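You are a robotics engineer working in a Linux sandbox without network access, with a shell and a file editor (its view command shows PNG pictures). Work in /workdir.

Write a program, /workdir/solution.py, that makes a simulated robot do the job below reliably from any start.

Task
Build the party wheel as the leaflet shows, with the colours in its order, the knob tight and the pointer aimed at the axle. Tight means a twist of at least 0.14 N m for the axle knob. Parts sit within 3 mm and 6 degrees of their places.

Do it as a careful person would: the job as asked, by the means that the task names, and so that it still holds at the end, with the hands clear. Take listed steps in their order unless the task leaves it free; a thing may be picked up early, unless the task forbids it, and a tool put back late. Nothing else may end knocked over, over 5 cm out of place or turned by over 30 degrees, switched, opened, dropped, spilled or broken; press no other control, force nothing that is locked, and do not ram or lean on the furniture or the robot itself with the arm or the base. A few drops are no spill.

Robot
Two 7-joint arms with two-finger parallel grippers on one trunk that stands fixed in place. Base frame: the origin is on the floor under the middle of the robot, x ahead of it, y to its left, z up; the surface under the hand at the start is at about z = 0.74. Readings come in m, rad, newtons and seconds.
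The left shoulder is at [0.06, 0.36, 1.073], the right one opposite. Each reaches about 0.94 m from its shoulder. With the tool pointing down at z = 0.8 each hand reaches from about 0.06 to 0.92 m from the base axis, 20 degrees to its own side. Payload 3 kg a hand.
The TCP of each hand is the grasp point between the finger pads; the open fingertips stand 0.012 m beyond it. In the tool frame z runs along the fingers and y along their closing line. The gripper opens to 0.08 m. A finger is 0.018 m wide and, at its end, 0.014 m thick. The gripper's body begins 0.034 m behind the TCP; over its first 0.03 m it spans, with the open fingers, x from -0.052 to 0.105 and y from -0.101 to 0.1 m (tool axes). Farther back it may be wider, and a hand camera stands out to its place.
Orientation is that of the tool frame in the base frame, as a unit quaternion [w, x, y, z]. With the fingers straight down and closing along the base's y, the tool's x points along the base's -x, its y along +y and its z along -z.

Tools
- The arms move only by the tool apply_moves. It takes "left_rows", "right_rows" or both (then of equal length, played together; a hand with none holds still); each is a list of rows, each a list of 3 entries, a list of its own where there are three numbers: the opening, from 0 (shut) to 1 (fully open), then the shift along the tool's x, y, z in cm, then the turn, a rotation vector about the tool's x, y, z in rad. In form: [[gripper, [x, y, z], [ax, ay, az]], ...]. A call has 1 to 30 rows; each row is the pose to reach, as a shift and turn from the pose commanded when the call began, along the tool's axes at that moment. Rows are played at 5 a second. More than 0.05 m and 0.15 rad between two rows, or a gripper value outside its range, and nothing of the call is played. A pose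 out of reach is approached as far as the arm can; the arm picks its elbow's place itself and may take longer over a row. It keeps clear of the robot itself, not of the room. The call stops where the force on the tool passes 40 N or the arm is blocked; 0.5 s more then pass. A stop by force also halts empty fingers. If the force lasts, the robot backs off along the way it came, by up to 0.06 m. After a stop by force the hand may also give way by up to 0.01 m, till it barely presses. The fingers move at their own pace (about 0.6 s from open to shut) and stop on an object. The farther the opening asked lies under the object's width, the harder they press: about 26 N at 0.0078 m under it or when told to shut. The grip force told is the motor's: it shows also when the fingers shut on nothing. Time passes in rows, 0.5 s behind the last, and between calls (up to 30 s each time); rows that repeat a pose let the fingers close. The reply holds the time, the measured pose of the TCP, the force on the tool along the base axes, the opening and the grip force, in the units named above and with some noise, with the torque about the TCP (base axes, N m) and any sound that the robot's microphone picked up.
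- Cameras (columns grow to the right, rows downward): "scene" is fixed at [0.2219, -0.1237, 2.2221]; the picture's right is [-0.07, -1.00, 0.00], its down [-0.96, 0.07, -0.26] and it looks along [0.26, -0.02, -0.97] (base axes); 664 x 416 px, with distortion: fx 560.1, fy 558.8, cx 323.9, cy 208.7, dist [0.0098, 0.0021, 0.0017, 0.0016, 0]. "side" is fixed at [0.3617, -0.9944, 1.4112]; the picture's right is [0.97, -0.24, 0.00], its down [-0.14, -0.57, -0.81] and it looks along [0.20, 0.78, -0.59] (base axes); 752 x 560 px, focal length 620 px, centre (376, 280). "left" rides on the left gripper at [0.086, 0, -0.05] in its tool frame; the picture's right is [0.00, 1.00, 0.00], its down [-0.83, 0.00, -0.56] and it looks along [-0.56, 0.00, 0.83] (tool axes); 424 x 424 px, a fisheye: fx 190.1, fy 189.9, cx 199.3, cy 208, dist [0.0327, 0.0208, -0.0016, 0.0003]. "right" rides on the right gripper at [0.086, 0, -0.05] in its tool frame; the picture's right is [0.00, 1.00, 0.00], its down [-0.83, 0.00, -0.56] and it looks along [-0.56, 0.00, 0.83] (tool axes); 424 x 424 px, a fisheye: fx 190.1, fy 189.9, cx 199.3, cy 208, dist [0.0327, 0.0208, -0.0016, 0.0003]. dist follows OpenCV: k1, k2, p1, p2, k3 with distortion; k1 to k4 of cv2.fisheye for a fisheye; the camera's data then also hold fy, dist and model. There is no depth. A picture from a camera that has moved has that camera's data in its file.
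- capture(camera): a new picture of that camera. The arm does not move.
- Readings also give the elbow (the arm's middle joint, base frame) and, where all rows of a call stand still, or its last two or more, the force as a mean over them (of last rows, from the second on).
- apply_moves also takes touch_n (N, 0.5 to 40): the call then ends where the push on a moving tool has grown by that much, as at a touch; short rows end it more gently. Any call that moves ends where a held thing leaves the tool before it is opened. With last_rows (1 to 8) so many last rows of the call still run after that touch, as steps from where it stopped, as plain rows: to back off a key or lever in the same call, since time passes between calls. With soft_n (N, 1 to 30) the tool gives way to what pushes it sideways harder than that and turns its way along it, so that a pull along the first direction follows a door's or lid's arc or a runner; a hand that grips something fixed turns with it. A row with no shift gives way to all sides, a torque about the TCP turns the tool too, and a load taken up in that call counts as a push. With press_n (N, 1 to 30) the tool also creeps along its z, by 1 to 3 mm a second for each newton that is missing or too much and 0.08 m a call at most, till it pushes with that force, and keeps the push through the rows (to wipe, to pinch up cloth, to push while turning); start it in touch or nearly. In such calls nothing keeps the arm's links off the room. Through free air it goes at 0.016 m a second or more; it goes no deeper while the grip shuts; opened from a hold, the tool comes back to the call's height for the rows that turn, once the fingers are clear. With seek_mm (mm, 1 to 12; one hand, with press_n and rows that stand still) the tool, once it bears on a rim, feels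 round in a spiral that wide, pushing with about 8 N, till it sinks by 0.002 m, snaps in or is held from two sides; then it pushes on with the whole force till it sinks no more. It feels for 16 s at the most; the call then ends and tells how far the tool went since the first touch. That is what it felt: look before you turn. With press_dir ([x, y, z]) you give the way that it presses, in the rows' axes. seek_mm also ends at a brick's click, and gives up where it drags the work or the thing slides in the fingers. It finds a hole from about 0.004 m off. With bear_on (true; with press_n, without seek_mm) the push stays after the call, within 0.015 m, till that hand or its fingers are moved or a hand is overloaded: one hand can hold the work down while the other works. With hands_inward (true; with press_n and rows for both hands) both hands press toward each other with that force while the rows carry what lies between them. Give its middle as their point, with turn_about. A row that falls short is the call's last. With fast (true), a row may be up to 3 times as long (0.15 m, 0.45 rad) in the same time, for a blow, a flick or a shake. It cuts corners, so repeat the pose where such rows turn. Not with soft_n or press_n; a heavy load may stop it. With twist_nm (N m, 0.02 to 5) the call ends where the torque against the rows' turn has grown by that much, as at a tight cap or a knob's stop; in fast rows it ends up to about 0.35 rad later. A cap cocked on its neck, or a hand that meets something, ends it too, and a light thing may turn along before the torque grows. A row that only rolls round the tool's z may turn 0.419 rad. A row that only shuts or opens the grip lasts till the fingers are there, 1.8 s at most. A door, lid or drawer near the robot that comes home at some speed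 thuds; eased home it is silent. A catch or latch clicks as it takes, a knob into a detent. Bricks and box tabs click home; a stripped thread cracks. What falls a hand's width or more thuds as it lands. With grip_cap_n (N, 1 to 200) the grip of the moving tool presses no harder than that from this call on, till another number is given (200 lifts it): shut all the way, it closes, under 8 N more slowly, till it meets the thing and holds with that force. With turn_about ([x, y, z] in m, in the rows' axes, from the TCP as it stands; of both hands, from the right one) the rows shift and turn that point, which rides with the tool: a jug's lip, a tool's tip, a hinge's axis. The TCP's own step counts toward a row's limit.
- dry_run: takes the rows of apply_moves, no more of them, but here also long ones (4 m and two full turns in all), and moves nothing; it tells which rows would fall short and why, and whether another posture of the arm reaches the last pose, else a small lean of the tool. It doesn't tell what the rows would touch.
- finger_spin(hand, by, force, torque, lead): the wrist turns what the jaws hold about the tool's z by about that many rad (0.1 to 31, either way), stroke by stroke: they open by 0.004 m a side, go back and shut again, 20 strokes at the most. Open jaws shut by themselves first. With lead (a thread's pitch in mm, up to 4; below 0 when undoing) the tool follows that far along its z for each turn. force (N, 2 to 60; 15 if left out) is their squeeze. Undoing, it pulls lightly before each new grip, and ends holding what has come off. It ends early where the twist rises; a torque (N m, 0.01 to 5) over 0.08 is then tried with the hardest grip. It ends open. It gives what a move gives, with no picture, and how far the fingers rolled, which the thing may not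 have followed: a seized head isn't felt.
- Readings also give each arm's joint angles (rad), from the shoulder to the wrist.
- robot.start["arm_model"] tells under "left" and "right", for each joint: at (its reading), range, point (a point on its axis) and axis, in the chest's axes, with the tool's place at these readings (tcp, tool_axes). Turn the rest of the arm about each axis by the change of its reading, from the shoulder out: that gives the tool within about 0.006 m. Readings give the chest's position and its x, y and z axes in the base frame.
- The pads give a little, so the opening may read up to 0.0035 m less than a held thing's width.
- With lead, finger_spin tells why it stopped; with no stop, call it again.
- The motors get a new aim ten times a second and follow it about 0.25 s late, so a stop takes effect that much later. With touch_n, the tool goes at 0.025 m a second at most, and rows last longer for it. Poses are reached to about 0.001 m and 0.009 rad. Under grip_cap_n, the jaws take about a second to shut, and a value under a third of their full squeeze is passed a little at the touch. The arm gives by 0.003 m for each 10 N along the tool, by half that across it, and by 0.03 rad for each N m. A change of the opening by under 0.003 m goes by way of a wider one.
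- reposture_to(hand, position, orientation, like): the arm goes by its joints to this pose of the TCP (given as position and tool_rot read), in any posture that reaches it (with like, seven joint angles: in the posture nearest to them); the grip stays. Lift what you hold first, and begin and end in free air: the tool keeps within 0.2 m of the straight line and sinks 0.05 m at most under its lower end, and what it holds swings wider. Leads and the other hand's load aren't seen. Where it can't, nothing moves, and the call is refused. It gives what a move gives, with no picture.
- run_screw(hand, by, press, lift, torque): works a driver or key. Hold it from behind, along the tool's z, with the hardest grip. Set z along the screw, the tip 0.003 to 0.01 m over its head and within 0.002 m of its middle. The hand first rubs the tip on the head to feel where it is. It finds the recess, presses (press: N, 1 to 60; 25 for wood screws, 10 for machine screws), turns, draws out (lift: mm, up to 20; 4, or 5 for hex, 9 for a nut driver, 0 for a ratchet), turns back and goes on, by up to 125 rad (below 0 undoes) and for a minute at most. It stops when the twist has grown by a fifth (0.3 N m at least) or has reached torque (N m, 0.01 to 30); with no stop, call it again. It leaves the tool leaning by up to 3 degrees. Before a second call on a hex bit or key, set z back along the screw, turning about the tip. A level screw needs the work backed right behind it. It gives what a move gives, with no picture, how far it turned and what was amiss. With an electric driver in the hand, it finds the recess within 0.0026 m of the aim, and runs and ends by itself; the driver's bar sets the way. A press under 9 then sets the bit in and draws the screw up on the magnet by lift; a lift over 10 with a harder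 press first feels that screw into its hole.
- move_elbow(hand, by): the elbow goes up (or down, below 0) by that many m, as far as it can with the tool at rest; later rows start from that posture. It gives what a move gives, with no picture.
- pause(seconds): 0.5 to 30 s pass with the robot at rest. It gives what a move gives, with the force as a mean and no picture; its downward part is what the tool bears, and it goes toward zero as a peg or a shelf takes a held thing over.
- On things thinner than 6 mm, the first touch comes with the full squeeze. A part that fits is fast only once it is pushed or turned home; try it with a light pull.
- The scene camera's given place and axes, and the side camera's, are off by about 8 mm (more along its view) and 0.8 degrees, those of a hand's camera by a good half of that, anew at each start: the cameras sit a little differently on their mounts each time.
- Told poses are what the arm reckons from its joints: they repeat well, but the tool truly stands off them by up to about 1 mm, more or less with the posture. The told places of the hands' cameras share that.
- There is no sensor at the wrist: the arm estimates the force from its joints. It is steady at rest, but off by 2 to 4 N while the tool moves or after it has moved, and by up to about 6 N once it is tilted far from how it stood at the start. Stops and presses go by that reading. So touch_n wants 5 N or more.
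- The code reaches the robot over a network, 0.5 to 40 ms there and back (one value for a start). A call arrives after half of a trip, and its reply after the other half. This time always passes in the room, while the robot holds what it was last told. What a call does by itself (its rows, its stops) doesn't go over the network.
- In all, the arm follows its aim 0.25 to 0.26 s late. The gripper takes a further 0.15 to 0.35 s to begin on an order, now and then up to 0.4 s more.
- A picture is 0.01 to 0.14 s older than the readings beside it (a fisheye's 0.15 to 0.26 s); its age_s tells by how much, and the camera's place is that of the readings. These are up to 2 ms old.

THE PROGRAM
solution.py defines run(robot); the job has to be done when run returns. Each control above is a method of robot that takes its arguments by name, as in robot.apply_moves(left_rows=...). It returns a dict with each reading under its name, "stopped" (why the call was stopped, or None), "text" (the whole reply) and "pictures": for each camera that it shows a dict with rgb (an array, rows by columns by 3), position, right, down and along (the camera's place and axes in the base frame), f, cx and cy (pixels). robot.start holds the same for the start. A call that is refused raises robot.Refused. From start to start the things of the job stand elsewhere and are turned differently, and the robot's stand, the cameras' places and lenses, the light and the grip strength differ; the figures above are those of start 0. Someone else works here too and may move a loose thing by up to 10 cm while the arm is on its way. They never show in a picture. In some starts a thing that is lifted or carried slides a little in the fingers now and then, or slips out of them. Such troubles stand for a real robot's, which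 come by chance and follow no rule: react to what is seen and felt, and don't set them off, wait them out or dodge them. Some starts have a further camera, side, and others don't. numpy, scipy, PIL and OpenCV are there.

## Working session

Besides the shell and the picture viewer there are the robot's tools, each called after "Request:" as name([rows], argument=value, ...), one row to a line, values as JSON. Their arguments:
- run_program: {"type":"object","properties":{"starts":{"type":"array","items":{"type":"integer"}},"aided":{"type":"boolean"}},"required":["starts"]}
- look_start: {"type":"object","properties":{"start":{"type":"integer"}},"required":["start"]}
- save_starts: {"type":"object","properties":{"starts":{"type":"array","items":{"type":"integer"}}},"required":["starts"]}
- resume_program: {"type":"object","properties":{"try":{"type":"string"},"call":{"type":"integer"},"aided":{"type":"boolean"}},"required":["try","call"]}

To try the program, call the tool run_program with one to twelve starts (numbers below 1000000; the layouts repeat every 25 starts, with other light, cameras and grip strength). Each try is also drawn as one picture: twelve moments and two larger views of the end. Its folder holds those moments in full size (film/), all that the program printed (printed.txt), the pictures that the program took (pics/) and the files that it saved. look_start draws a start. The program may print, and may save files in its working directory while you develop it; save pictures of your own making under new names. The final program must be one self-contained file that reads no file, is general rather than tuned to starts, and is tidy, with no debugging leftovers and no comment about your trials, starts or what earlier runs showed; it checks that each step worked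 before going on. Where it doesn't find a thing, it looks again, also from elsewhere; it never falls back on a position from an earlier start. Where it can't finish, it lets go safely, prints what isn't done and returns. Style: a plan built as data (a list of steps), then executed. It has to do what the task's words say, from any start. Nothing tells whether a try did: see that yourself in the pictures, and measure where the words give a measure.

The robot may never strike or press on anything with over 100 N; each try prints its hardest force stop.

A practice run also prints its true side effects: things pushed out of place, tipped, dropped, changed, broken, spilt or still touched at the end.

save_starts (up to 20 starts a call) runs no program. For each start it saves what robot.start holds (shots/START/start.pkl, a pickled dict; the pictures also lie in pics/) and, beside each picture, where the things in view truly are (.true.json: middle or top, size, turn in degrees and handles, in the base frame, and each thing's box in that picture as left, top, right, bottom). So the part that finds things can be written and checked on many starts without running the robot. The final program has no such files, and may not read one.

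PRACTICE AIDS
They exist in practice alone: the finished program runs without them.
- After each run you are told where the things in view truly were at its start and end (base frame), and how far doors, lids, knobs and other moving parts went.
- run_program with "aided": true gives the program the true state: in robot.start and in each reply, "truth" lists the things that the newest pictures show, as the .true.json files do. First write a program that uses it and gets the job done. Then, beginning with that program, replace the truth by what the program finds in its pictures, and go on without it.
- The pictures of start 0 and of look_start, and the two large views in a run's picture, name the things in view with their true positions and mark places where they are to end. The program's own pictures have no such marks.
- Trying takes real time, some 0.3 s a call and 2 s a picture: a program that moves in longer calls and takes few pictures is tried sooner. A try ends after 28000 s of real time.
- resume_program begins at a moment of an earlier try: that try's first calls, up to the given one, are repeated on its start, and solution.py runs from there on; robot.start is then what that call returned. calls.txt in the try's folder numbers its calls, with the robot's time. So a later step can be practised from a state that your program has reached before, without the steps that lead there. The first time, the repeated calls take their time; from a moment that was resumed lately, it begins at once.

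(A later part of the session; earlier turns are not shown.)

```bash
cd /workdir && cat src/e_world.py src/f_plan.py
```

```text
# ---------------------------------------------------------------- what is where

SEARCH_ORDER = (("plinth", "disc"), ("leaflet", "rack"),
                ("stand", "pointer", "knob", "washer", "ring", *(f"{name} wedge" for name in WEDGE_COLOURS)),
                ("post", "peg"))
POST_IN_STAND = shift(z=5 * MM)
FLOORS = np.array([0, 18, 42]) * MM


@dataclass(eq=False)
class Thing:
    """A thing's `place` is its pose in the frame of its `base`, which is None for a thing that lies loose."""
    name: str
    kind: Kind
    place: np.ndarray = None
    base: "Thing" = None
    lost: bool = True
    held: bool = False
    fitted: bool = False

    @property
    def pose(self):
        return self.place if self.base is None else self.base.pose @ self.place

    @pose.setter
    def pose(self, T):
        self.place = T if self.base is None else inv(self.base.pose) @ T

    @property
    def model(self):
        return self.kind.model

    def settle(self, T, base=None):
        self.base, self.lost, self.held = base, False, False
        self.pose = T


class World:
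    """All things on the table, as last seen."""

    def __init__(self):
        self.things = [Thing(name, kind) for name, kind in KINDS.items() for _ in range(6 if name == "peg" else 1)]
        self.table = None

    def around(self, T, reach):
        return np.clip([T[:2, 3] - reach, T[:2, 3] + reach], *self.table)

    def __getitem__(self, name):
        return next(thing for thing in self.things if thing.name == name)

    def standing(self):
        return [thing for thing in self.things if not (thing.lost or thing.held)]

    def bodies(self, near=None, but=None):
        """The models and poses of the things that stand somewhere: all, or those near a pose."""
        return [(thing.model, thing.pose) for thing in self.standing() if thing is not but
                and (near is None or apart(near, thing.pose) < 0.2 + thing.model.solids[0].radius)]

    def is_free(self, model, T):
        """Whether no known thing stands in this place."""
        points = np.array([centre_of(model, T)] * 2)
        points[1, 2] = moved(T, model.corners)[:, 2].min() + 2 * MM
        return all(m.distance(moved(inv(S), points)).min() > 1.5 * MM for m, S in self.bodies(T))

    def find(self, wanted, views, area=None, least=FOUND, screens=()):
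        """Search the views for lost things: the large ones first, and of these the surest first."""
        area = self.table if area is None else area
        for names in SEARCH_ORDER:
            group = [thing for thing in wanted if thing.lost and thing.name in names]
            if self["post"] in group and self.find_post_in_stand(views):
                group.remove(self["post"])
            masks = [view.mask(self.bodies() + list(screens)) for view in views] if group else []
            findings = []
            for kind in dict.fromkeys(thing.kind for thing in group):
                count = sum(thing.kind is kind for thing in group)
                for rest, _ in kind.rests:
                    poses = (T for T in proposals(kind, rest, views, masks, area, TABLE_Z) if self.is_free(kind.model, T))
                    findings += [(kind, examine(kind, T, views, self.bodies(T) + list(screens)))
                                 for T in itertools.islice(poses, count + 3)]
            for kind, finding in sorted(findings, key=lambda f: -f[1].certainty):
                thing = next((thing for thing in group if thing.lost and thing.kind is kind), None)
                if thing and finding.score > least and self.is_free(kind.model, finding.pose):
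                    thing.settle(finding.pose)

    def find_fallen(self, thing, views, area):
        """Search for a thing that may have come down anywhere: on the table, on the plinth or on the wheel."""
        kind = thing.kind
        alike = [(other.model, other.pose) for other in self.standing() if other.kind.colours is kind.colours]
        printed = [(other.model, other.pose) for other in self.standing() if other.name == "leaflet"]
        if kind.colours is BRASS and not self["disc"].lost:
            alike.append((BUSH_RING, self["disc"].pose))
        masks, findings = [view.mask(alike + printed) for view in views], []
        for floor, (rest, _) in itertools.product(FLOORS, kind.rests):
            for T in proposals(kind, rest, views, masks, area, TABLE_Z + floor)[:2]:
                finding = examine_fallen(kind, T, views, self.bodies(T))
                middle = centre_of(kind.model, finding.pose)[None]
                if middle[0, 2] > TABLE_Z and all(model.distance(moved(inv(S), middle))[0] > 2 * MM for model, S in alike):
                    findings.append(finding)
        best = max(findings, key=lambda finding: finding.certainty, default=Finding(None))
        if best.certainty > 0.25:
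            thing.settle(best.pose)

    def find_post_in_stand(self, views):
        post, stand = self["post"], self["stand"]
        if not stand.lost:
            T = stand.pose @ POST_IN_STAND
            if examine(post.kind, T, views, self.bodies(T), MM).score > 2 * TRACE:
                post.settle(T, stand)
        return not post.lost

    def track(self, view, exact=(), screens=()):
        """Check each thing in sight against a new view. Those in `exact` are measured anew even if they haven't moved."""
        if self["disc"].fitted:
            self.track_wheel(view, list(screens))
        for thing in self.things:
            if thing.lost or thing.held or thing.base is not None or (thing.name == "plinth" and self["disc"].fitted):
                continue
            doubt = 6 * MM if thing in exact else 3 * MM
            finding = examine(thing.kind, thing.pose, [view], self.bodies(thing.pose, thing) + list(screens), doubt)
            if finding.sight < (0.5 * IN_SIGHT if thing in exact else IN_SIGHT):
                continue
            score = max(finding.score, finding.edges - 0.15)
            if score < SURE and self.has_moved(thing, view, score, screens):
                continue
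            if score > FOUND and (thing in exact or finding.sight > CLOSE_UP):
                thing.pose = finding.pose

    def track_wheel(self, view, screens):
        """Measure the disc on its axle, and then the plinth's turn round that axle."""
        plinth, disc = self["plinth"], self["disc"]
        finding = self.measure_disc(view, screens)
        if finding.sight >= IN_SIGHT and finding.score < SURE and self.find_wheel([view], screens, finding.score + 0.1):
            finding = self.measure_disc(view, screens)
        if finding.sight >= IN_SIGHT and finding.score > FOUND:
            axle, hiding = finding.pose[:3, 3], [(DISC, finding.pose), *screens]
            T = pose((axle - moved(plinth.pose, (AXLE_X * MM, 0, 0))) * (1, 1, 0)) @ plinth.pose
            T = best_turn(PLINTH, T, view, view.fingers() + hiding, 0.5, axle)
            plinth.pose = fit(PLINTH, T, [view], hiding, (0.5 * MM, 0.5 * MM, 0, 0, 0, 0.01), frame=finding.pose)[0]
            disc.pose = finding.pose

    def measure_disc(self, view, screens):
        """The fitted disc's pose: its middle from the rim, its turn from the bushes and from what sits in it."""
        disc = self["disc"]
        parts = [solid.placed(thing.place) for thing in self.things if thing.base is disc for solid in thing.model.solids]
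        marks, whole = Model(DISC.solids[2:] + parts, DISC.lines[1:]), Model(DISC.solids + parts, DISC.lines, 1.5)
        screens = screens + [(thing.model, thing.pose) for thing in self.things if thing.fitted and thing.base is not disc
                             and thing.name in ("post", "pointer")]
        views, weights = best_views(DISC, disc.pose, [view])
        if not views:
            return Finding(disc.pose)
        T = sweep(RIM, disc.pose, views, weights, screens, grid(6 * MM, MM))
        T = fit(RIM, T, views, screens, (2 * MM, 2 * MM, 0, 0, 0, 0), (3, 2))[0]
        T = best_turn(marks, T, view, view.fingers() + screens + [(RIM, T)], np.pi / 6, T[:3, 3])
        wedges = [thing for thing in self.things if thing.base is disc and thing.model is WEDGE]
        shown = [sum(colour_share(wedge.kind, T @ sixth @ wedge.place, view, screens) for wedge in wedges) for sixth in SIXTHS]
        if max(shown) > 2 * shown[0] + 0.4:
            T = T @ SIXTHS[np.argmax(shown)]
        T, support = fit(whole, T, views, screens, (MM, MM, 0, 0, 0, 0.015), (2.5, 1.5, 1.5), most=600)
        share = search(view, DISC, T, grid(0, 1), view.fingers() + screens)[1]
        return Finding(T, support[0] * min(1.0, 3 * share), weights[0] * share)

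    def has_moved(self, thing, view, score, screens):
        """Look for a better match near a thing that shows poorly; it counts as lost if there is no trace of it."""
        thing.lost = True
        self.find([thing], [view], self.around(thing.pose, 0.13), max(FOUND, score + 0.1), screens)
        if thing.lost and score > TRACE:
            thing.lost = False
            return False
        return True

    def find_wheel(self, views, screens, least):
        """Find the disc's rim near where it was, then the plinth's turn under it."""
        plinth, disc = self["plinth"], self["disc"]
        views, weights = best_views(DISC, disc.pose, views)
        if not views:
            return False
        before = plinth.pose
        centred = sweep(DISC, disc.pose, views, weights, list(screens), grid(0.12, 2 * MM))
        plinth.pose = centred @ inv(disc.pose) @ before
        plinth.pose = sweep(PLINTH, plinth.pose, views, weights, [(DISC, centred), *screens], grid(2 * MM, MM),
                            np.radians(np.arange(-60, 60)), pivot=centred[:3, 3])
        finding = examine(disc.kind, disc.pose, views, self.bodies(disc.pose, disc) + list(screens), 6 * MM)
        if finding.score < max(least, FOUND):
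            plinth.pose = before
            return False
        disc.pose = finding.pose
        return True

    def colour_order(self, views):
        """The wedges' colours in the leaflet's view from above, anticlockwise from the pointer; None if unclear."""
        angles = np.radians(30 + 60 * np.arange(6)[:, None] + np.repeat([-12, 0, 12], 3))
        radii = np.tile([13, 18, 23], 3)
        spots = np.dstack([0 * angles, -117.5 - radii * np.cos(angles), 48 + radii * np.sin(angles)]) * MM
        spots = moved(self["leaflet"].pose @ PAGE, spots)
        votes, weight = np.zeros((6, 6)), 1e-9
        for view in views:
            detail, pixels = view.detail(spots)
            hue, saturation, _ = np.moveaxis(sample(view.hsv, pixels), -1, 0)
            for k, colours in enumerate(WEDGE_COLOURS.values()):
                likeness = np.exp(-(wrap(hue - np.mean(colours[0].hue), 360) / 20) ** 2) * (saturation > 0.25)
                votes[:, k] += (detail * likeness).sum(1)
            weight = weight + detail.sum(1, keepdims=True)
        sectors, choices = linear_sum_assignment(-votes / weight)
        if (votes / weight)[sectors, choices].min() < 0.3:
            return None
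        return [list(WEDGE_COLOURS)[k] for k in choices]


# ---------------------------------------------------------------- choosing grasps and ways

HOVER = shift(z=0.05)
PLAY, LEEWAY = 0.014, 0.0015
LEANS = np.radians([0, 15, 25, 35, 45, -15, -26])
WORK_MIDDLE = np.array([0.55, 0.0, TABLE_Z])
ROOM_LIMITS = np.array([1.1, 0.65])
ANY_TURN = [spin(np.radians(a)) for a in range(0, 360, 15)]


def all_round(width):
    return dict.fromkeys(range(0, 360, 15), width)


# For each part: the point between the pads, and its width for each turn of the hand (mm and degrees).
GRIPS = {RING: ((0, 0, 14.8), all_round(39.8)),
         DISC: ((0, 0, 28), all_round(32)),
         WEDGE: ((-2, 0, 21.7), {0: 9, 180: 9, 90: 18.3, 270: 18.3}),
         PEG: ((0, 0, 27), all_round(11.6)),
         WASHER: ((0, 0, 14.5), all_round(38)),
         KNOB: ((0, 0, 18), all_round(29.4)),
         POST: ((0, 0, 50), dict.fromkeys((0, 90, 180, 270), 15.4)),
         POINTER: ((0, 0, 14.5), {0: 20, 180: 20})}


class Room:
    """What a hand and its load have to keep clear of."""

    def __init__(self, bodies, leeway=0.0):
        self.leeway = leeway
        self.cloud = np.concatenate([np.zeros((0, 3))] + [moved(T, model.cloud) for model, T in bodies])
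        self.large = [(model, inv(T), moved(T, model.corners)) for model, T in bodies
                      if model.solids[0].radius > 0.03]

    def clearance(self, bodies, table=True):
        gaps = [0.03]
        for model, T in bodies:
            corners = moved(T, model.corners)
            low, high = corners.min(0) - 0.03, corners.max(0) + 0.03
            near = self.cloud[((self.cloud > low) & (self.cloud < high)).all(1)]
            gaps.append(model.distance(moved(inv(T), near)).min(initial=1))
            gaps += [m.distance(moved(S, corners)).min() for m, S, bounds in self.large
                     if (bounds.max(0) > low).all() and (bounds.min(0) < high).all()]
            gaps.append((ROOM_LIMITS - corners[:, :2]).min())
            if table:
                gaps.append(corners[:, 2].min() - TABLE_Z)
        return min(gaps)

    def strain(self, hand, T, opening):
        """How awkward a pose is for a hand; infinite where it can't be taken."""
        slack, wind = hand.slack(T), hand.wind(T)
        if slack < 0.005 - self.leeway or wind > ROLL_REACH + 50 * self.leeway or hand.side * T[1, 3] < -0.36 - 5 * self.leeway:
            return np.inf
        outward = T[:2, 2] @ unit(T[:2, 3] - hand.shoulder[:2])
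        body, fingers = self.clearance(hand.body(T)), self.clearance(hand.fingers(T, opening), table=False)
        if min(body - 3 * MM, fingers - 1.2 * MM) < -self.leeway or (T[2, 2] > 50 * self.leeway - 0.65 and outward > 0.4):
            return np.inf
        return (max(0, 1 - slack / 0.05) ** 2 * 2 + max(0, 1 - body / 0.02) ** 2 * 3 + max(0, 1 - fingers / 0.008) ** 2 * 2
                + (wind / 2.5) ** 4 + 3 * max(0, -hand.side * T[1, 3] - 0.1)
                + 10 * slack * max(0, outward))

    def way(self, hand, goal, load=()):
        """Stations that lead a hand and its load to a goal past everything."""
        def clearance(T):
            return self.clearance(hand.body(T) + hand.fingers(T, hand.opening) + [(m, T @ S) for m, S in load])

        def raised(T, z, back):
            return shift(*(back * unit(hand.shoulder[:2] - T[:2, 3])), max(0, z - T[2, 3])) @ T

        start, ways = hand.tool, []
        wanted = min(0.02, clearance(start) - MM, clearance(goal) - MM)
        top = max(start[2, 3], goal[2, 3])
        options = [[goal]] + [[raised(start, z, 0), raised(start, z, back), raised(goal, z, back), raised(goal, z, 0), goal]
                              for back in (0, 0.1) for z in (top, top + 0.04, top + 0.1)]
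        for stations in options:
            stations = [T for T, after in zip(stations, stations[1:] + [None])
                        if after is None or not (np.allclose(T, after) or np.allclose(T, start))]
            poses = hand.route(stations, 0.02)
            if min(hand.slack(T) for T in poses) > min(0.003, hand.slack(start) - MM):
                ways.append((min(clearance(T) for T in poses), stations))
                if ways[-1][0] >= wanted:
                    break
        gap, stations = max(ways, key=lambda way: way[0], default=(-1, None))
        if gap < min(wanted, 5 * MM):
            raise Trouble(f"there is no clear way for the {hand.name} hand")
        return stations


@dataclass
class Grasp:
    """A hand's hold on a thing: `grip` is the tool's pose in the thing's frame."""
    thing: Thing
    hand: Hand
    grip: np.ndarray
    width: float
    cost: float
    play: float = PLAY
    taken: np.ndarray = None

    def sag(self, T):
        """How much lower than at first the thing now hangs in the fingers, when it has this pose."""
        return (T @ (self.grip - self.taken))[2, 3]

    @property
    def opening(self):
        return min(FULL_WIDTH, self.width + self.play)


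def grasps(thing, T, hands, room, play=PLAY):
    """The ways to take a thing that lies in this pose, easiest first."""
    point, widths = GRIPS[thing.model]
    point, floor = moved(T, np.array(point) * MM), moved(T, thing.model.corners)[:, 2].min()
    own, found = Room([(thing.model, T)]), []
    for (turn, width), lean in itertools.product(widths.items(), LEANS):
        closing = (T @ spin(np.radians(turn)))[:3, 1]
        if abs(closing[2]) > 0.36:
            continue
        depth = FINGER_TIP * np.cos(lean) + FINGER_HALF * abs(np.sin(lean))
        tool = (shift(point[0], point[1], depth + max(point[2] - FINGER_TIP, floor + 1.5 * MM))
                @ spin(np.arctan2(-closing[0], closing[1])) @ DOWN @ pitch(lean))
        if own.clearance([(PALM, tool)]) > 3 * MM:
            for hand in hands:
                cost = (room.strain(hand, tool, width * MM + play) + abs(lean) * (2 if lean > 0 else 3)
                        + 4 * abs(closing[2]) + 0.3 * apart(hand.tool, tool))
                found.append(Grasp(thing, hand, inv(T) @ tool, width * MM, cost, play))
    if play == PLAY and all(grasp.cost == np.inf for grasp in found):
        return grasps(thing, T, hands, room, PLAY / 2)
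    return sorted((grasp for grasp in found if grasp.cost < np.inf), key=lambda grasp: grasp.cost)


def touches(thing, hands, room):
    """The ways to set one fingertip of the open hand on top of a thing, easiest first."""
    corners = moved(thing.pose, thing.model.solids[0].corners)
    top = corners[corners[:, 2] > corners[:, 2].max() - 0.1 * MM]
    middle = np.r_[centre_of(thing.model, thing.pose)[:2], top[0, 2]]
    spots = [middle, *(middle + 0.75 * (top[np.unique((top[:, :2] @ circle(1, 8).T).argmax(0))] - middle))]
    own, found = Room([(thing.model, thing.pose)]), []
    for spot, turn, lean, side, hand in itertools.product(spots, ANY_TURN, LEANS, (1, -1), hands):
        tip = shift(-FINGER_HALF * np.sign(lean), side * (FULL_WIDTH / 2 + 7 * MM), FINGER_TIP)
        tool = pose(spot) @ turn @ DOWN @ pitch(lean) @ inv(tip)
        cost = room.strain(hand, tool, FULL_WIDTH) + abs(lean) + 20 * np.linalg.norm(spot - middle)
        if cost < np.inf and own.clearance(hand.fingers(tool, FULL_WIDTH), table=False) > -1.5 * MM:
            found.append(Grasp(thing, hand, inv(thing.pose) @ tool, FULL_WIDTH, cost))
    return sorted(found, key=lambda grasp: grasp.cost)


def tows(thing, hands, room):
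    """(cost, grasp, goal) for drawing a thing over the table to a place where it can be taken."""
    T, ends, found = thing.pose, [], []
    wanted = min(5 * MM, room.clearance([(thing.model, T)], table=False) - 0.5 * MM)
    for way in level(circle(0.01, 16), 0):
        path = list(itertools.takewhile(lambda S: room.clearance([(thing.model, S)], table=False) > wanted,
                                        (pose(k * way) @ T for k in range(1, 10))))
        if len(path) > 2 and apart(path[-1], pose(WORK_MIDDLE)) < apart(T, pose(WORK_MIDDLE)) + 0.04:
            picks = grasps(thing, path[-1], hands, room)
            ends.append((picks[0].cost if picks else 9 + 20 * apart(path[-1], pose(WORK_MIDDLE)), path))
    for grasp in touches(thing, hands, room)[:12]:
        for cost, path in sorted(ends, key=lambda end: end[0]):
            if all(room.strain(grasp.hand, S @ grasp.grip, FULL_WIDTH) < grasp.cost + 2 for S in path):
                found.append((grasp.cost + cost, grasp, path[-1]))
                break
    return sorted(found, key=lambda tow: tow[0])


def hauls(thing, handle, wheel, others, hands):
    """(cost, grasp, goal) for sliding the wheel by a part on its axle, away from a thing that lies too close to it."""
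    def slid(S, but=None):
        return [(part.model, S @ part.pose) for part in wheel if part is not but]

    around, raised = Room(others + [(thing.model, thing.pose)]), shift(z=4 * MM if handle.model is DISC else 0)
    holds = grasps(handle, raised @ handle.pose, hands, Room(others + slid(np.eye(4), handle)))[:6]
    wanted, found = min(0.015, around.clearance(slid(np.eye(4))[:2], table=False) - MM), []
    for way in level(circle(0.01, 16), 0):
        for k in range(1, 14):
            S = pose(k * way)
            axle = (S @ handle.pose)[:2, 3]
            if around.clearance(slid(S)[:2], table=False) < wanted or (np.abs(axle - (0.55, -0.1)) > (0.15, 0.3)).any():
                break
            picks = grasps(thing, thing.pose, hands, Room(others + slid(S))) if k % 4 == 1 and k > 1 else []
            for hold in holds if picks else []:
                if around.strain(hold.hand, S @ raised @ handle.pose @ hold.grip, hold.opening) < np.inf:
                    grip = inv(handle.pose) @ raised @ handle.pose @ hold.grip
                    found.append((hold.cost + picks[0].cost + 0.4 * k, replace(hold, grip=grip), S @ handle.pose))
                    break
    return sorted(found, key=lambda haul: haul[0])


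class Goals:
    """The poses in which a thing may be put, and how awkward each is with a given grasp."""

    def __init__(self, poses, room, straight=False):
        self.poses, self.room, self.straight, self.known = poses, room, straight, {}

    def ranked(self, grasp):
        """(cost, index) of the goals that can be reached, easiest first."""
        costs = []
        for tool in np.array(self.poses) @ grasp.grip:
            key = (grasp.hand.name, grasp.width, tuple(tool.round(4).ravel()))
                lean = np.arcsin(np.clip(tool[2, 0], -1, 1))
                self.known[key] = (np.inf if self.straight and abs(lean) > 0.1 else
                                   self.room.strain(grasp.hand, tool, grasp.opening) + abs(lean) * (1 if lean > 0 else 8))
            costs.append(self.known[key])
        return sorted((cost, i) for i, cost in enumerate(costs) if cost < np.inf)

    def transfers(self, picks, margin=1.0):
        """(cost, grasp, goal) for the easiest ways to bring a thing to one of the goals."""
        found = []
        for grasp in picks:
            if found and grasp.cost > min(cost for cost, _, _ in found) + margin:
                break
            found += [(grasp.cost + cost, grasp, self.poses[i]) for cost, i in self.ranked(grasp)[:2]]
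        return sorted(found, key=lambda transfer: transfer[0])


def free_spots(model, room, near, count):
    """Places on the open table for a thing, well clear of the others and not far from a pose."""
    spots = [shift(x, y, TABLE_Z) for x in np.arange(0.38, 0.76, 0.04) for y in np.arange(-0.5, 0.37, 0.04)]
    radius = radius_of(model, np.eye(4))
    gaps = [np.linalg.norm(room.cloud[:, :2] - T[:2, 3], axis=1).min(initial=1) - radius for T in spots]
    spots = [(apart(T, near) + 3 * max(0, 0.07 - gap), T) for T, gap in zip(spots, gaps)
             if gap > 0.025 and room.clearance([(model, T)], table=False) > 0.02]
    chosen = []
    for _, T in sorted(spots, key=lambda spot: spot[0]):
        if len(chosen) < count and all(apart(T, other) > 0.07 for other in chosen):
            chosen.append(T)
    return chosen
```

```bash
cd /workdir && sed -n 1,250p src/g_build.py
```

```text
# ---------------------------------------------------------------- doing the job

SURVEY_HEIGHT = TABLE_Z + 0.2
SURVEY = {"left": [(0.5, 0.13), (0.76, 0.13), (0.78, 0.38), (0.5, 0.38)],
          "right": [(0.5, -0.13), (0.76, -0.13), (0.78, -0.38), (0.74, -0.63), (0.5, -0.63), (0.5, -0.38)]}
PARK = {"left": shift(0.45, 0.44, 1.03) @ DOWN, "right": shift(0.44, -0.62, 1.03) @ DOWN}
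CARRY_HEIGHT = TABLE_Z + 0.102
RELAY_COST = {PEG: 12, POST: 8}
THREAD_PITCH, TIGHT = 1.0, 0.22
SPARE_TRIES = 7

# How far a thing may go aside, sag and tip between the pads.
JUST_TAKEN, CARRIED, KNOCKED = (2 * MM, 0.5 * MM, 0.01), (0.4 * MM, 7 * MM, 0.15), (2 * MM, 7 * MM, 0.2)


@dataclass
class Step:
    """A step of the leaflet. `seats` gives each part's possible poses in the frame of the base; heights are over them."""
    title: str
    base: str
    seats: dict
    entry: float
    let_go: float = 0.0
    dodge: float = 0.0
    thread: float = 0.0
    loose_from: float = 0.0


class Builder:
    """The two hands, what they know of the table, and the skills that the steps need."""

    def __init__(self, robot):
        readings = dict(robot.start)
        self.hands = [Hand(robot, readings, name) for name in ("left", "right")]
        self.world = World()
        self.grasp = None
        self.busy = None
        self.failures = []

    # ---- moving and looking

    def other(self, hand):
        return self.hands[self.hands[0] is hand]

    def room(self, but=None):
        """The things on the table. A hand that holds something may come a little closer to its limits."""
        return Room(self.world.bodies(but=but), LEEWAY if self.grasp else 0.0)

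    def load(self, hand):
        """What a hand holds, as a list of model and pose in the tool's frame."""
        return [(self.grasp.thing.model, inv(self.grasp.grip))] if self.grasp and self.grasp.hand is hand else []

    def go(self, hand, goal):
        other = self.other(hand)
        room = Room(self.world.bodies() + other.body(other.tool) + other.fingers(other.tool, other.opening))
        hand.move(*room.way(hand, goal, self.load(hand)))

    def park(self, hand):
        if np.linalg.norm((hand.tool - PARK[hand.name])[:3, 3]) > 0.02:
            self.go(hand, PARK[hand.name])

    def travel(self, hand, goal):
        self.park(self.other(hand))
        self.busy = hand
        self.go(hand, goal)

    def look(self, hand, exact=()):
        view, other = hand.look(), self.other(hand)
        screens = [(model, h.tool @ S) for h in self.hands for model, S in self.load(h)] + other.body(other.tool)
        self.world.track(view, exact, screens)
        return view

    def look_at(self, hand, T, roll, height=0.2, back=0.0, exact=()):
        """Look at a place from above, with the hand drawn back toward its camera's side."""
        room, position = self.room(), np.array([*T[:2, 3], TABLE_Z + height])
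        position += back * hand.join([*position, 0, 0, roll])[:3, 0]
        for _ in range(20):
            tool = hand.join([*position, 0, 0, roll])
            if (hand.slack(tool) > 0.04 and position[0] > 0.3
                    and room.clearance(hand.body(tool) + hand.fingers(tool, FULL_WIDTH)) > 0.025):
                break
            position[:2] += 0.02 * unit(np.array([0.5, 0.2 * hand.side]) - position[:2])
        hand.opening = FULL_WIDTH
        self.travel(hand, tool)
        return self.look(hand, exact)

    # ---- getting to know the table

    def survey(self):
        views = {hand: [] for hand in self.hands}
        for hand in self.hands:
            hand.opening = FULL_WIDTH
            for x, y in SURVEY[hand.name]:
                self.travel(hand, shift(x, y, SURVEY_HEIGHT) @ DOWN)
                views[hand].append(hand.look())
        return views

    def get_ready(self):
        """Find the cameras' true places and the things, and read the leaflet. Returns the order of the colours."""
        views = self.survey()
        for hand in self.hands:
            hand.mount = mount_by_fingers(views[hand])
        seen = sum(views.values(), [])
        self.world.table = find_table(seen)
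        landmarks = [self.world["plinth"], self.world["disc"]]
        self.world.find(landmarks, seen)
        self.find_lost(landmarks)
        for hand in self.hands:
            hand.mount = mount_by_landmarks(views[hand], landmarks)
        self.world.find(self.world.things, seen)
        self.find_lost([self.world["leaflet"]])
        for roll in (-0.8, -1.4, -0.2, None):
            order = self.world.colour_order(seen)
            if order or roll is None:
                break
            seen = [self.look_at(self.hands[1], self.world["leaflet"].pose @ shift(-0.1, -0.12), roll)]
        if not order:
            raise Trouble("the leaflet can't be read")
        return order

    def find_lost(self, things):
        """Look for lost things: where each was last, then round the wheel, then all over the table."""
        world = self.world
        for thing in things:
            if thing.lost and thing.place is not None:
                last, hand = thing.pose, self.hands[int(thing.pose[1, 3] < 0.05)]
                views = [self.look_at(hand, last, -0.8, back=0.03)]
                world.find([thing], views, world.around(last, 0.2), PLAIN)
                if thing.lost:
                    views += [self.look_at(hand, last, roll, back=0.03) for roll in (-2.4, 1.0)]
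                    self.search(thing, views, world.around(last, 0.22))
                if thing.lost and not world["plinth"].lost:
                    axle = world["plinth"].pose @ shift(AXLE_X * MM)
                    views += [self.look_at(self.hands[1], axle, roll, 0.15, 0.16) for roll in np.linspace(2.4, -2.4, 6)]
                    self.search(thing, views, world.around(axle, 0.25))
        if any(thing.lost for thing in things):
            views = sum(self.survey().values(), [])
            world.find(world.things, views)
            for thing in things:
                self.search(thing, views, world.table)
        missing = [thing.name for thing in things if thing.lost]
        if missing:
            raise Trouble(f"not found: {', '.join(missing)}")

    def search(self, thing, views, area):
        """Search views for a lost thing: first at rest on the table, then as one that has fallen."""
        self.world.find([thing], views, area, PLAIN if thing.model in GRIPS else FOUND)
        if thing.lost and thing.model in GRIPS:
            self.world.find_fallen(thing, views, area)

    # ---- choosing

    def seats(self, step, thing):
        """The seats, in the frame of the step's base, that are still free for a thing."""
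        base = self.world[step.base]
        taken = [other.place for other in self.world.things if other.fitted and other.name == thing.name]
        return [S for S in step.seats[thing.name] if all(apart(S, T) > 0.01 for T in taken)], base

    def goals(self, step, thing):
        seats, base = self.seats(step, thing)
        return Goals([shift(z=step.let_go) @ base.pose @ S for S in seats], self.room(thing), straight=step.thread > 0)

    def choose(self, step, things):
        """The easiest way to fit one of the things, or else to bring it to a better place: (act, grasp, goal)."""
        base = self.world[step.base]
        things = sorted(things, key=lambda thing: (thing.pose[2, 3] < TABLE_Z + 0.01,
                                                   apart(thing.pose, base.pose) - (tilt_of(thing.pose) > 1)))
        options = ((self.transfers, self.fit_in, RELAY_COST.get(things[0].model, 6)), (self.relays, self.relay, np.inf),
                   (self.transfers, self.fit_in, np.inf), (self.tows, self.tow, np.inf), (self.hauls, self.haul, np.inf))
        for (listing, act, limit), thing in itertools.product(options, things):
            ways = [way for way in listing(step, thing) if way[0] < limit and not self.has_failed(way[1])]
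            for _, grasp, goal in ways[:8]:
                if self.can_carry(grasp, goal):
                    return act, grasp, goal
        things[0].lost = True
        raise Trouble(f"no hand can bring the {things[0].name} to its place")

    def has_failed(self, grasp):
        """Whether the fingers have twice failed to take a thing with about this pose of the hand."""
        steps = [inv(tool) @ grasp.thing.pose @ grasp.grip for tool in self.failures]
        return sum(np.linalg.norm(S[:3, 3]) < 0.012 and np.linalg.norm(turn_of(S)) < 0.4 for S in steps) > 1

    def can_carry(self, grasp, goal):
        start, end = grasp.thing.pose @ grasp.grip, goal @ grasp.grip
        self.park(self.other(grasp.hand))
        return grasp.hand.reaches(HOVER @ start, start, HOVER @ start, HOVER @ end, end)

    def transfers(self, step, thing):
        """Ways to bring a thing straight to a seat."""
        return self.goals(step, thing).transfers(grasps(thing, thing.pose, self.hands, self.room(thing)))

    def tows(self, _, thing):
        return tows(thing, self.hands, self.room(thing))

    def hauls(self, _, thing):
        world = self.world
        if not world["disc"].fitted:
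            return []
        wheel = [world["plinth"], world["disc"]] + [part for part in world.things if part.fitted and part.name != "disc"]
        handle = next(world[name] for name in ("knob", "washer", "disc") if world[name].fitted)
        others = [(other.model, other.pose) for other in world.standing() if other not in wheel and other is not thing]
        return hauls(thing, handle, wheel, others, self.hands)

    def relays(self, step, thing):
        """Ways to put a thing down where it can be taken and fitted with ease."""
        room, goals, options = self.room(thing), self.goals(step, thing), []
        picks = grasps(thing, thing.pose, self.hands, room)
        between = pose((thing.pose[:3, 3] + goals.poses[0][:3, 3]) / 2)
        for spot, (rest, turns) in itertools.product(free_spots(thing.model, room, between, 4), thing.kind.rests):
            for poses in [[spot @ turn @ rest] for turn in ANY_TURN[::3]] if turns else [spot @ np.array(ANY_TURN)]:
                there = Goals(poses, room).transfers(picks, 0)[:1]
                onward = there and goals.transfers(grasps(thing, poses[0], self.hands, room), 0)[:1]
                if onward:
                    cost, grasp, goal = there[0]
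                    options.append((cost + 2 * onward[0][0], grasp, goal))
        return sorted(options, key=lambda option: option[0])

    # ---- handling

    def approach(self, grasp):
        """Bring a hand over a thing and look. Returns False if it isn't where the grasp was chosen for."""
        thing, hand, expected = grasp.thing, grasp.hand, grasp.thing.pose
        hand.opening = grasp.opening
        self.travel(hand, HOVER @ expected @ grasp.grip)
        self.look(hand, [thing, thing.base])
        return (not thing.lost and apart(expected, thing.pose) < 0.008
                and np.linalg.norm(turn_of(inv(expected) @ thing.pose)) < 0.3
                and Room(self.world.bodies(but=thing), LEEWAY / 2).strain(hand, thing.pose @ grasp.grip, grasp.opening) < np.inf)

    def tow(self, _, grasp, goal):
        """Draw a thing over the table with a fingertip."""
        thing, hand, tool = grasp.thing, grasp.hand, grasp.thing.pose @ grasp.grip
        hand.move(shift(z=0.008) @ tool, stride=0.02)
        if hand.feel(shift(z=-3 * MM) @ tool, 6) > 8 * MM:
            self.failures.append(tool)
            raise Trouble(f"the finger met something on its way to the {thing.name}")
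        hand.play(hand.route([pose((goal - thing.pose)[:3, 3]) @ hand.tool], 0.005),
                  press_n=8, press_dir=(-hand.tool[2, :3]).tolist())
        thing.settle(hand.tool @ inv(grasp.grip))
        thing.lost = True
        hand.move(HOVER @ hand.tool, stride=0.017)

    def haul(self, _, grasp, goal):
        """Slide the wheel over the table by a part on its axle."""
        hand, plinth, way = grasp.hand, self.world["plinth"], pose((goal - grasp.thing.pose)[:3, 3])
        self.close_on(grasp)
        start = hand.tool
        hand.play(hand.route([way @ start], 0.005))
```

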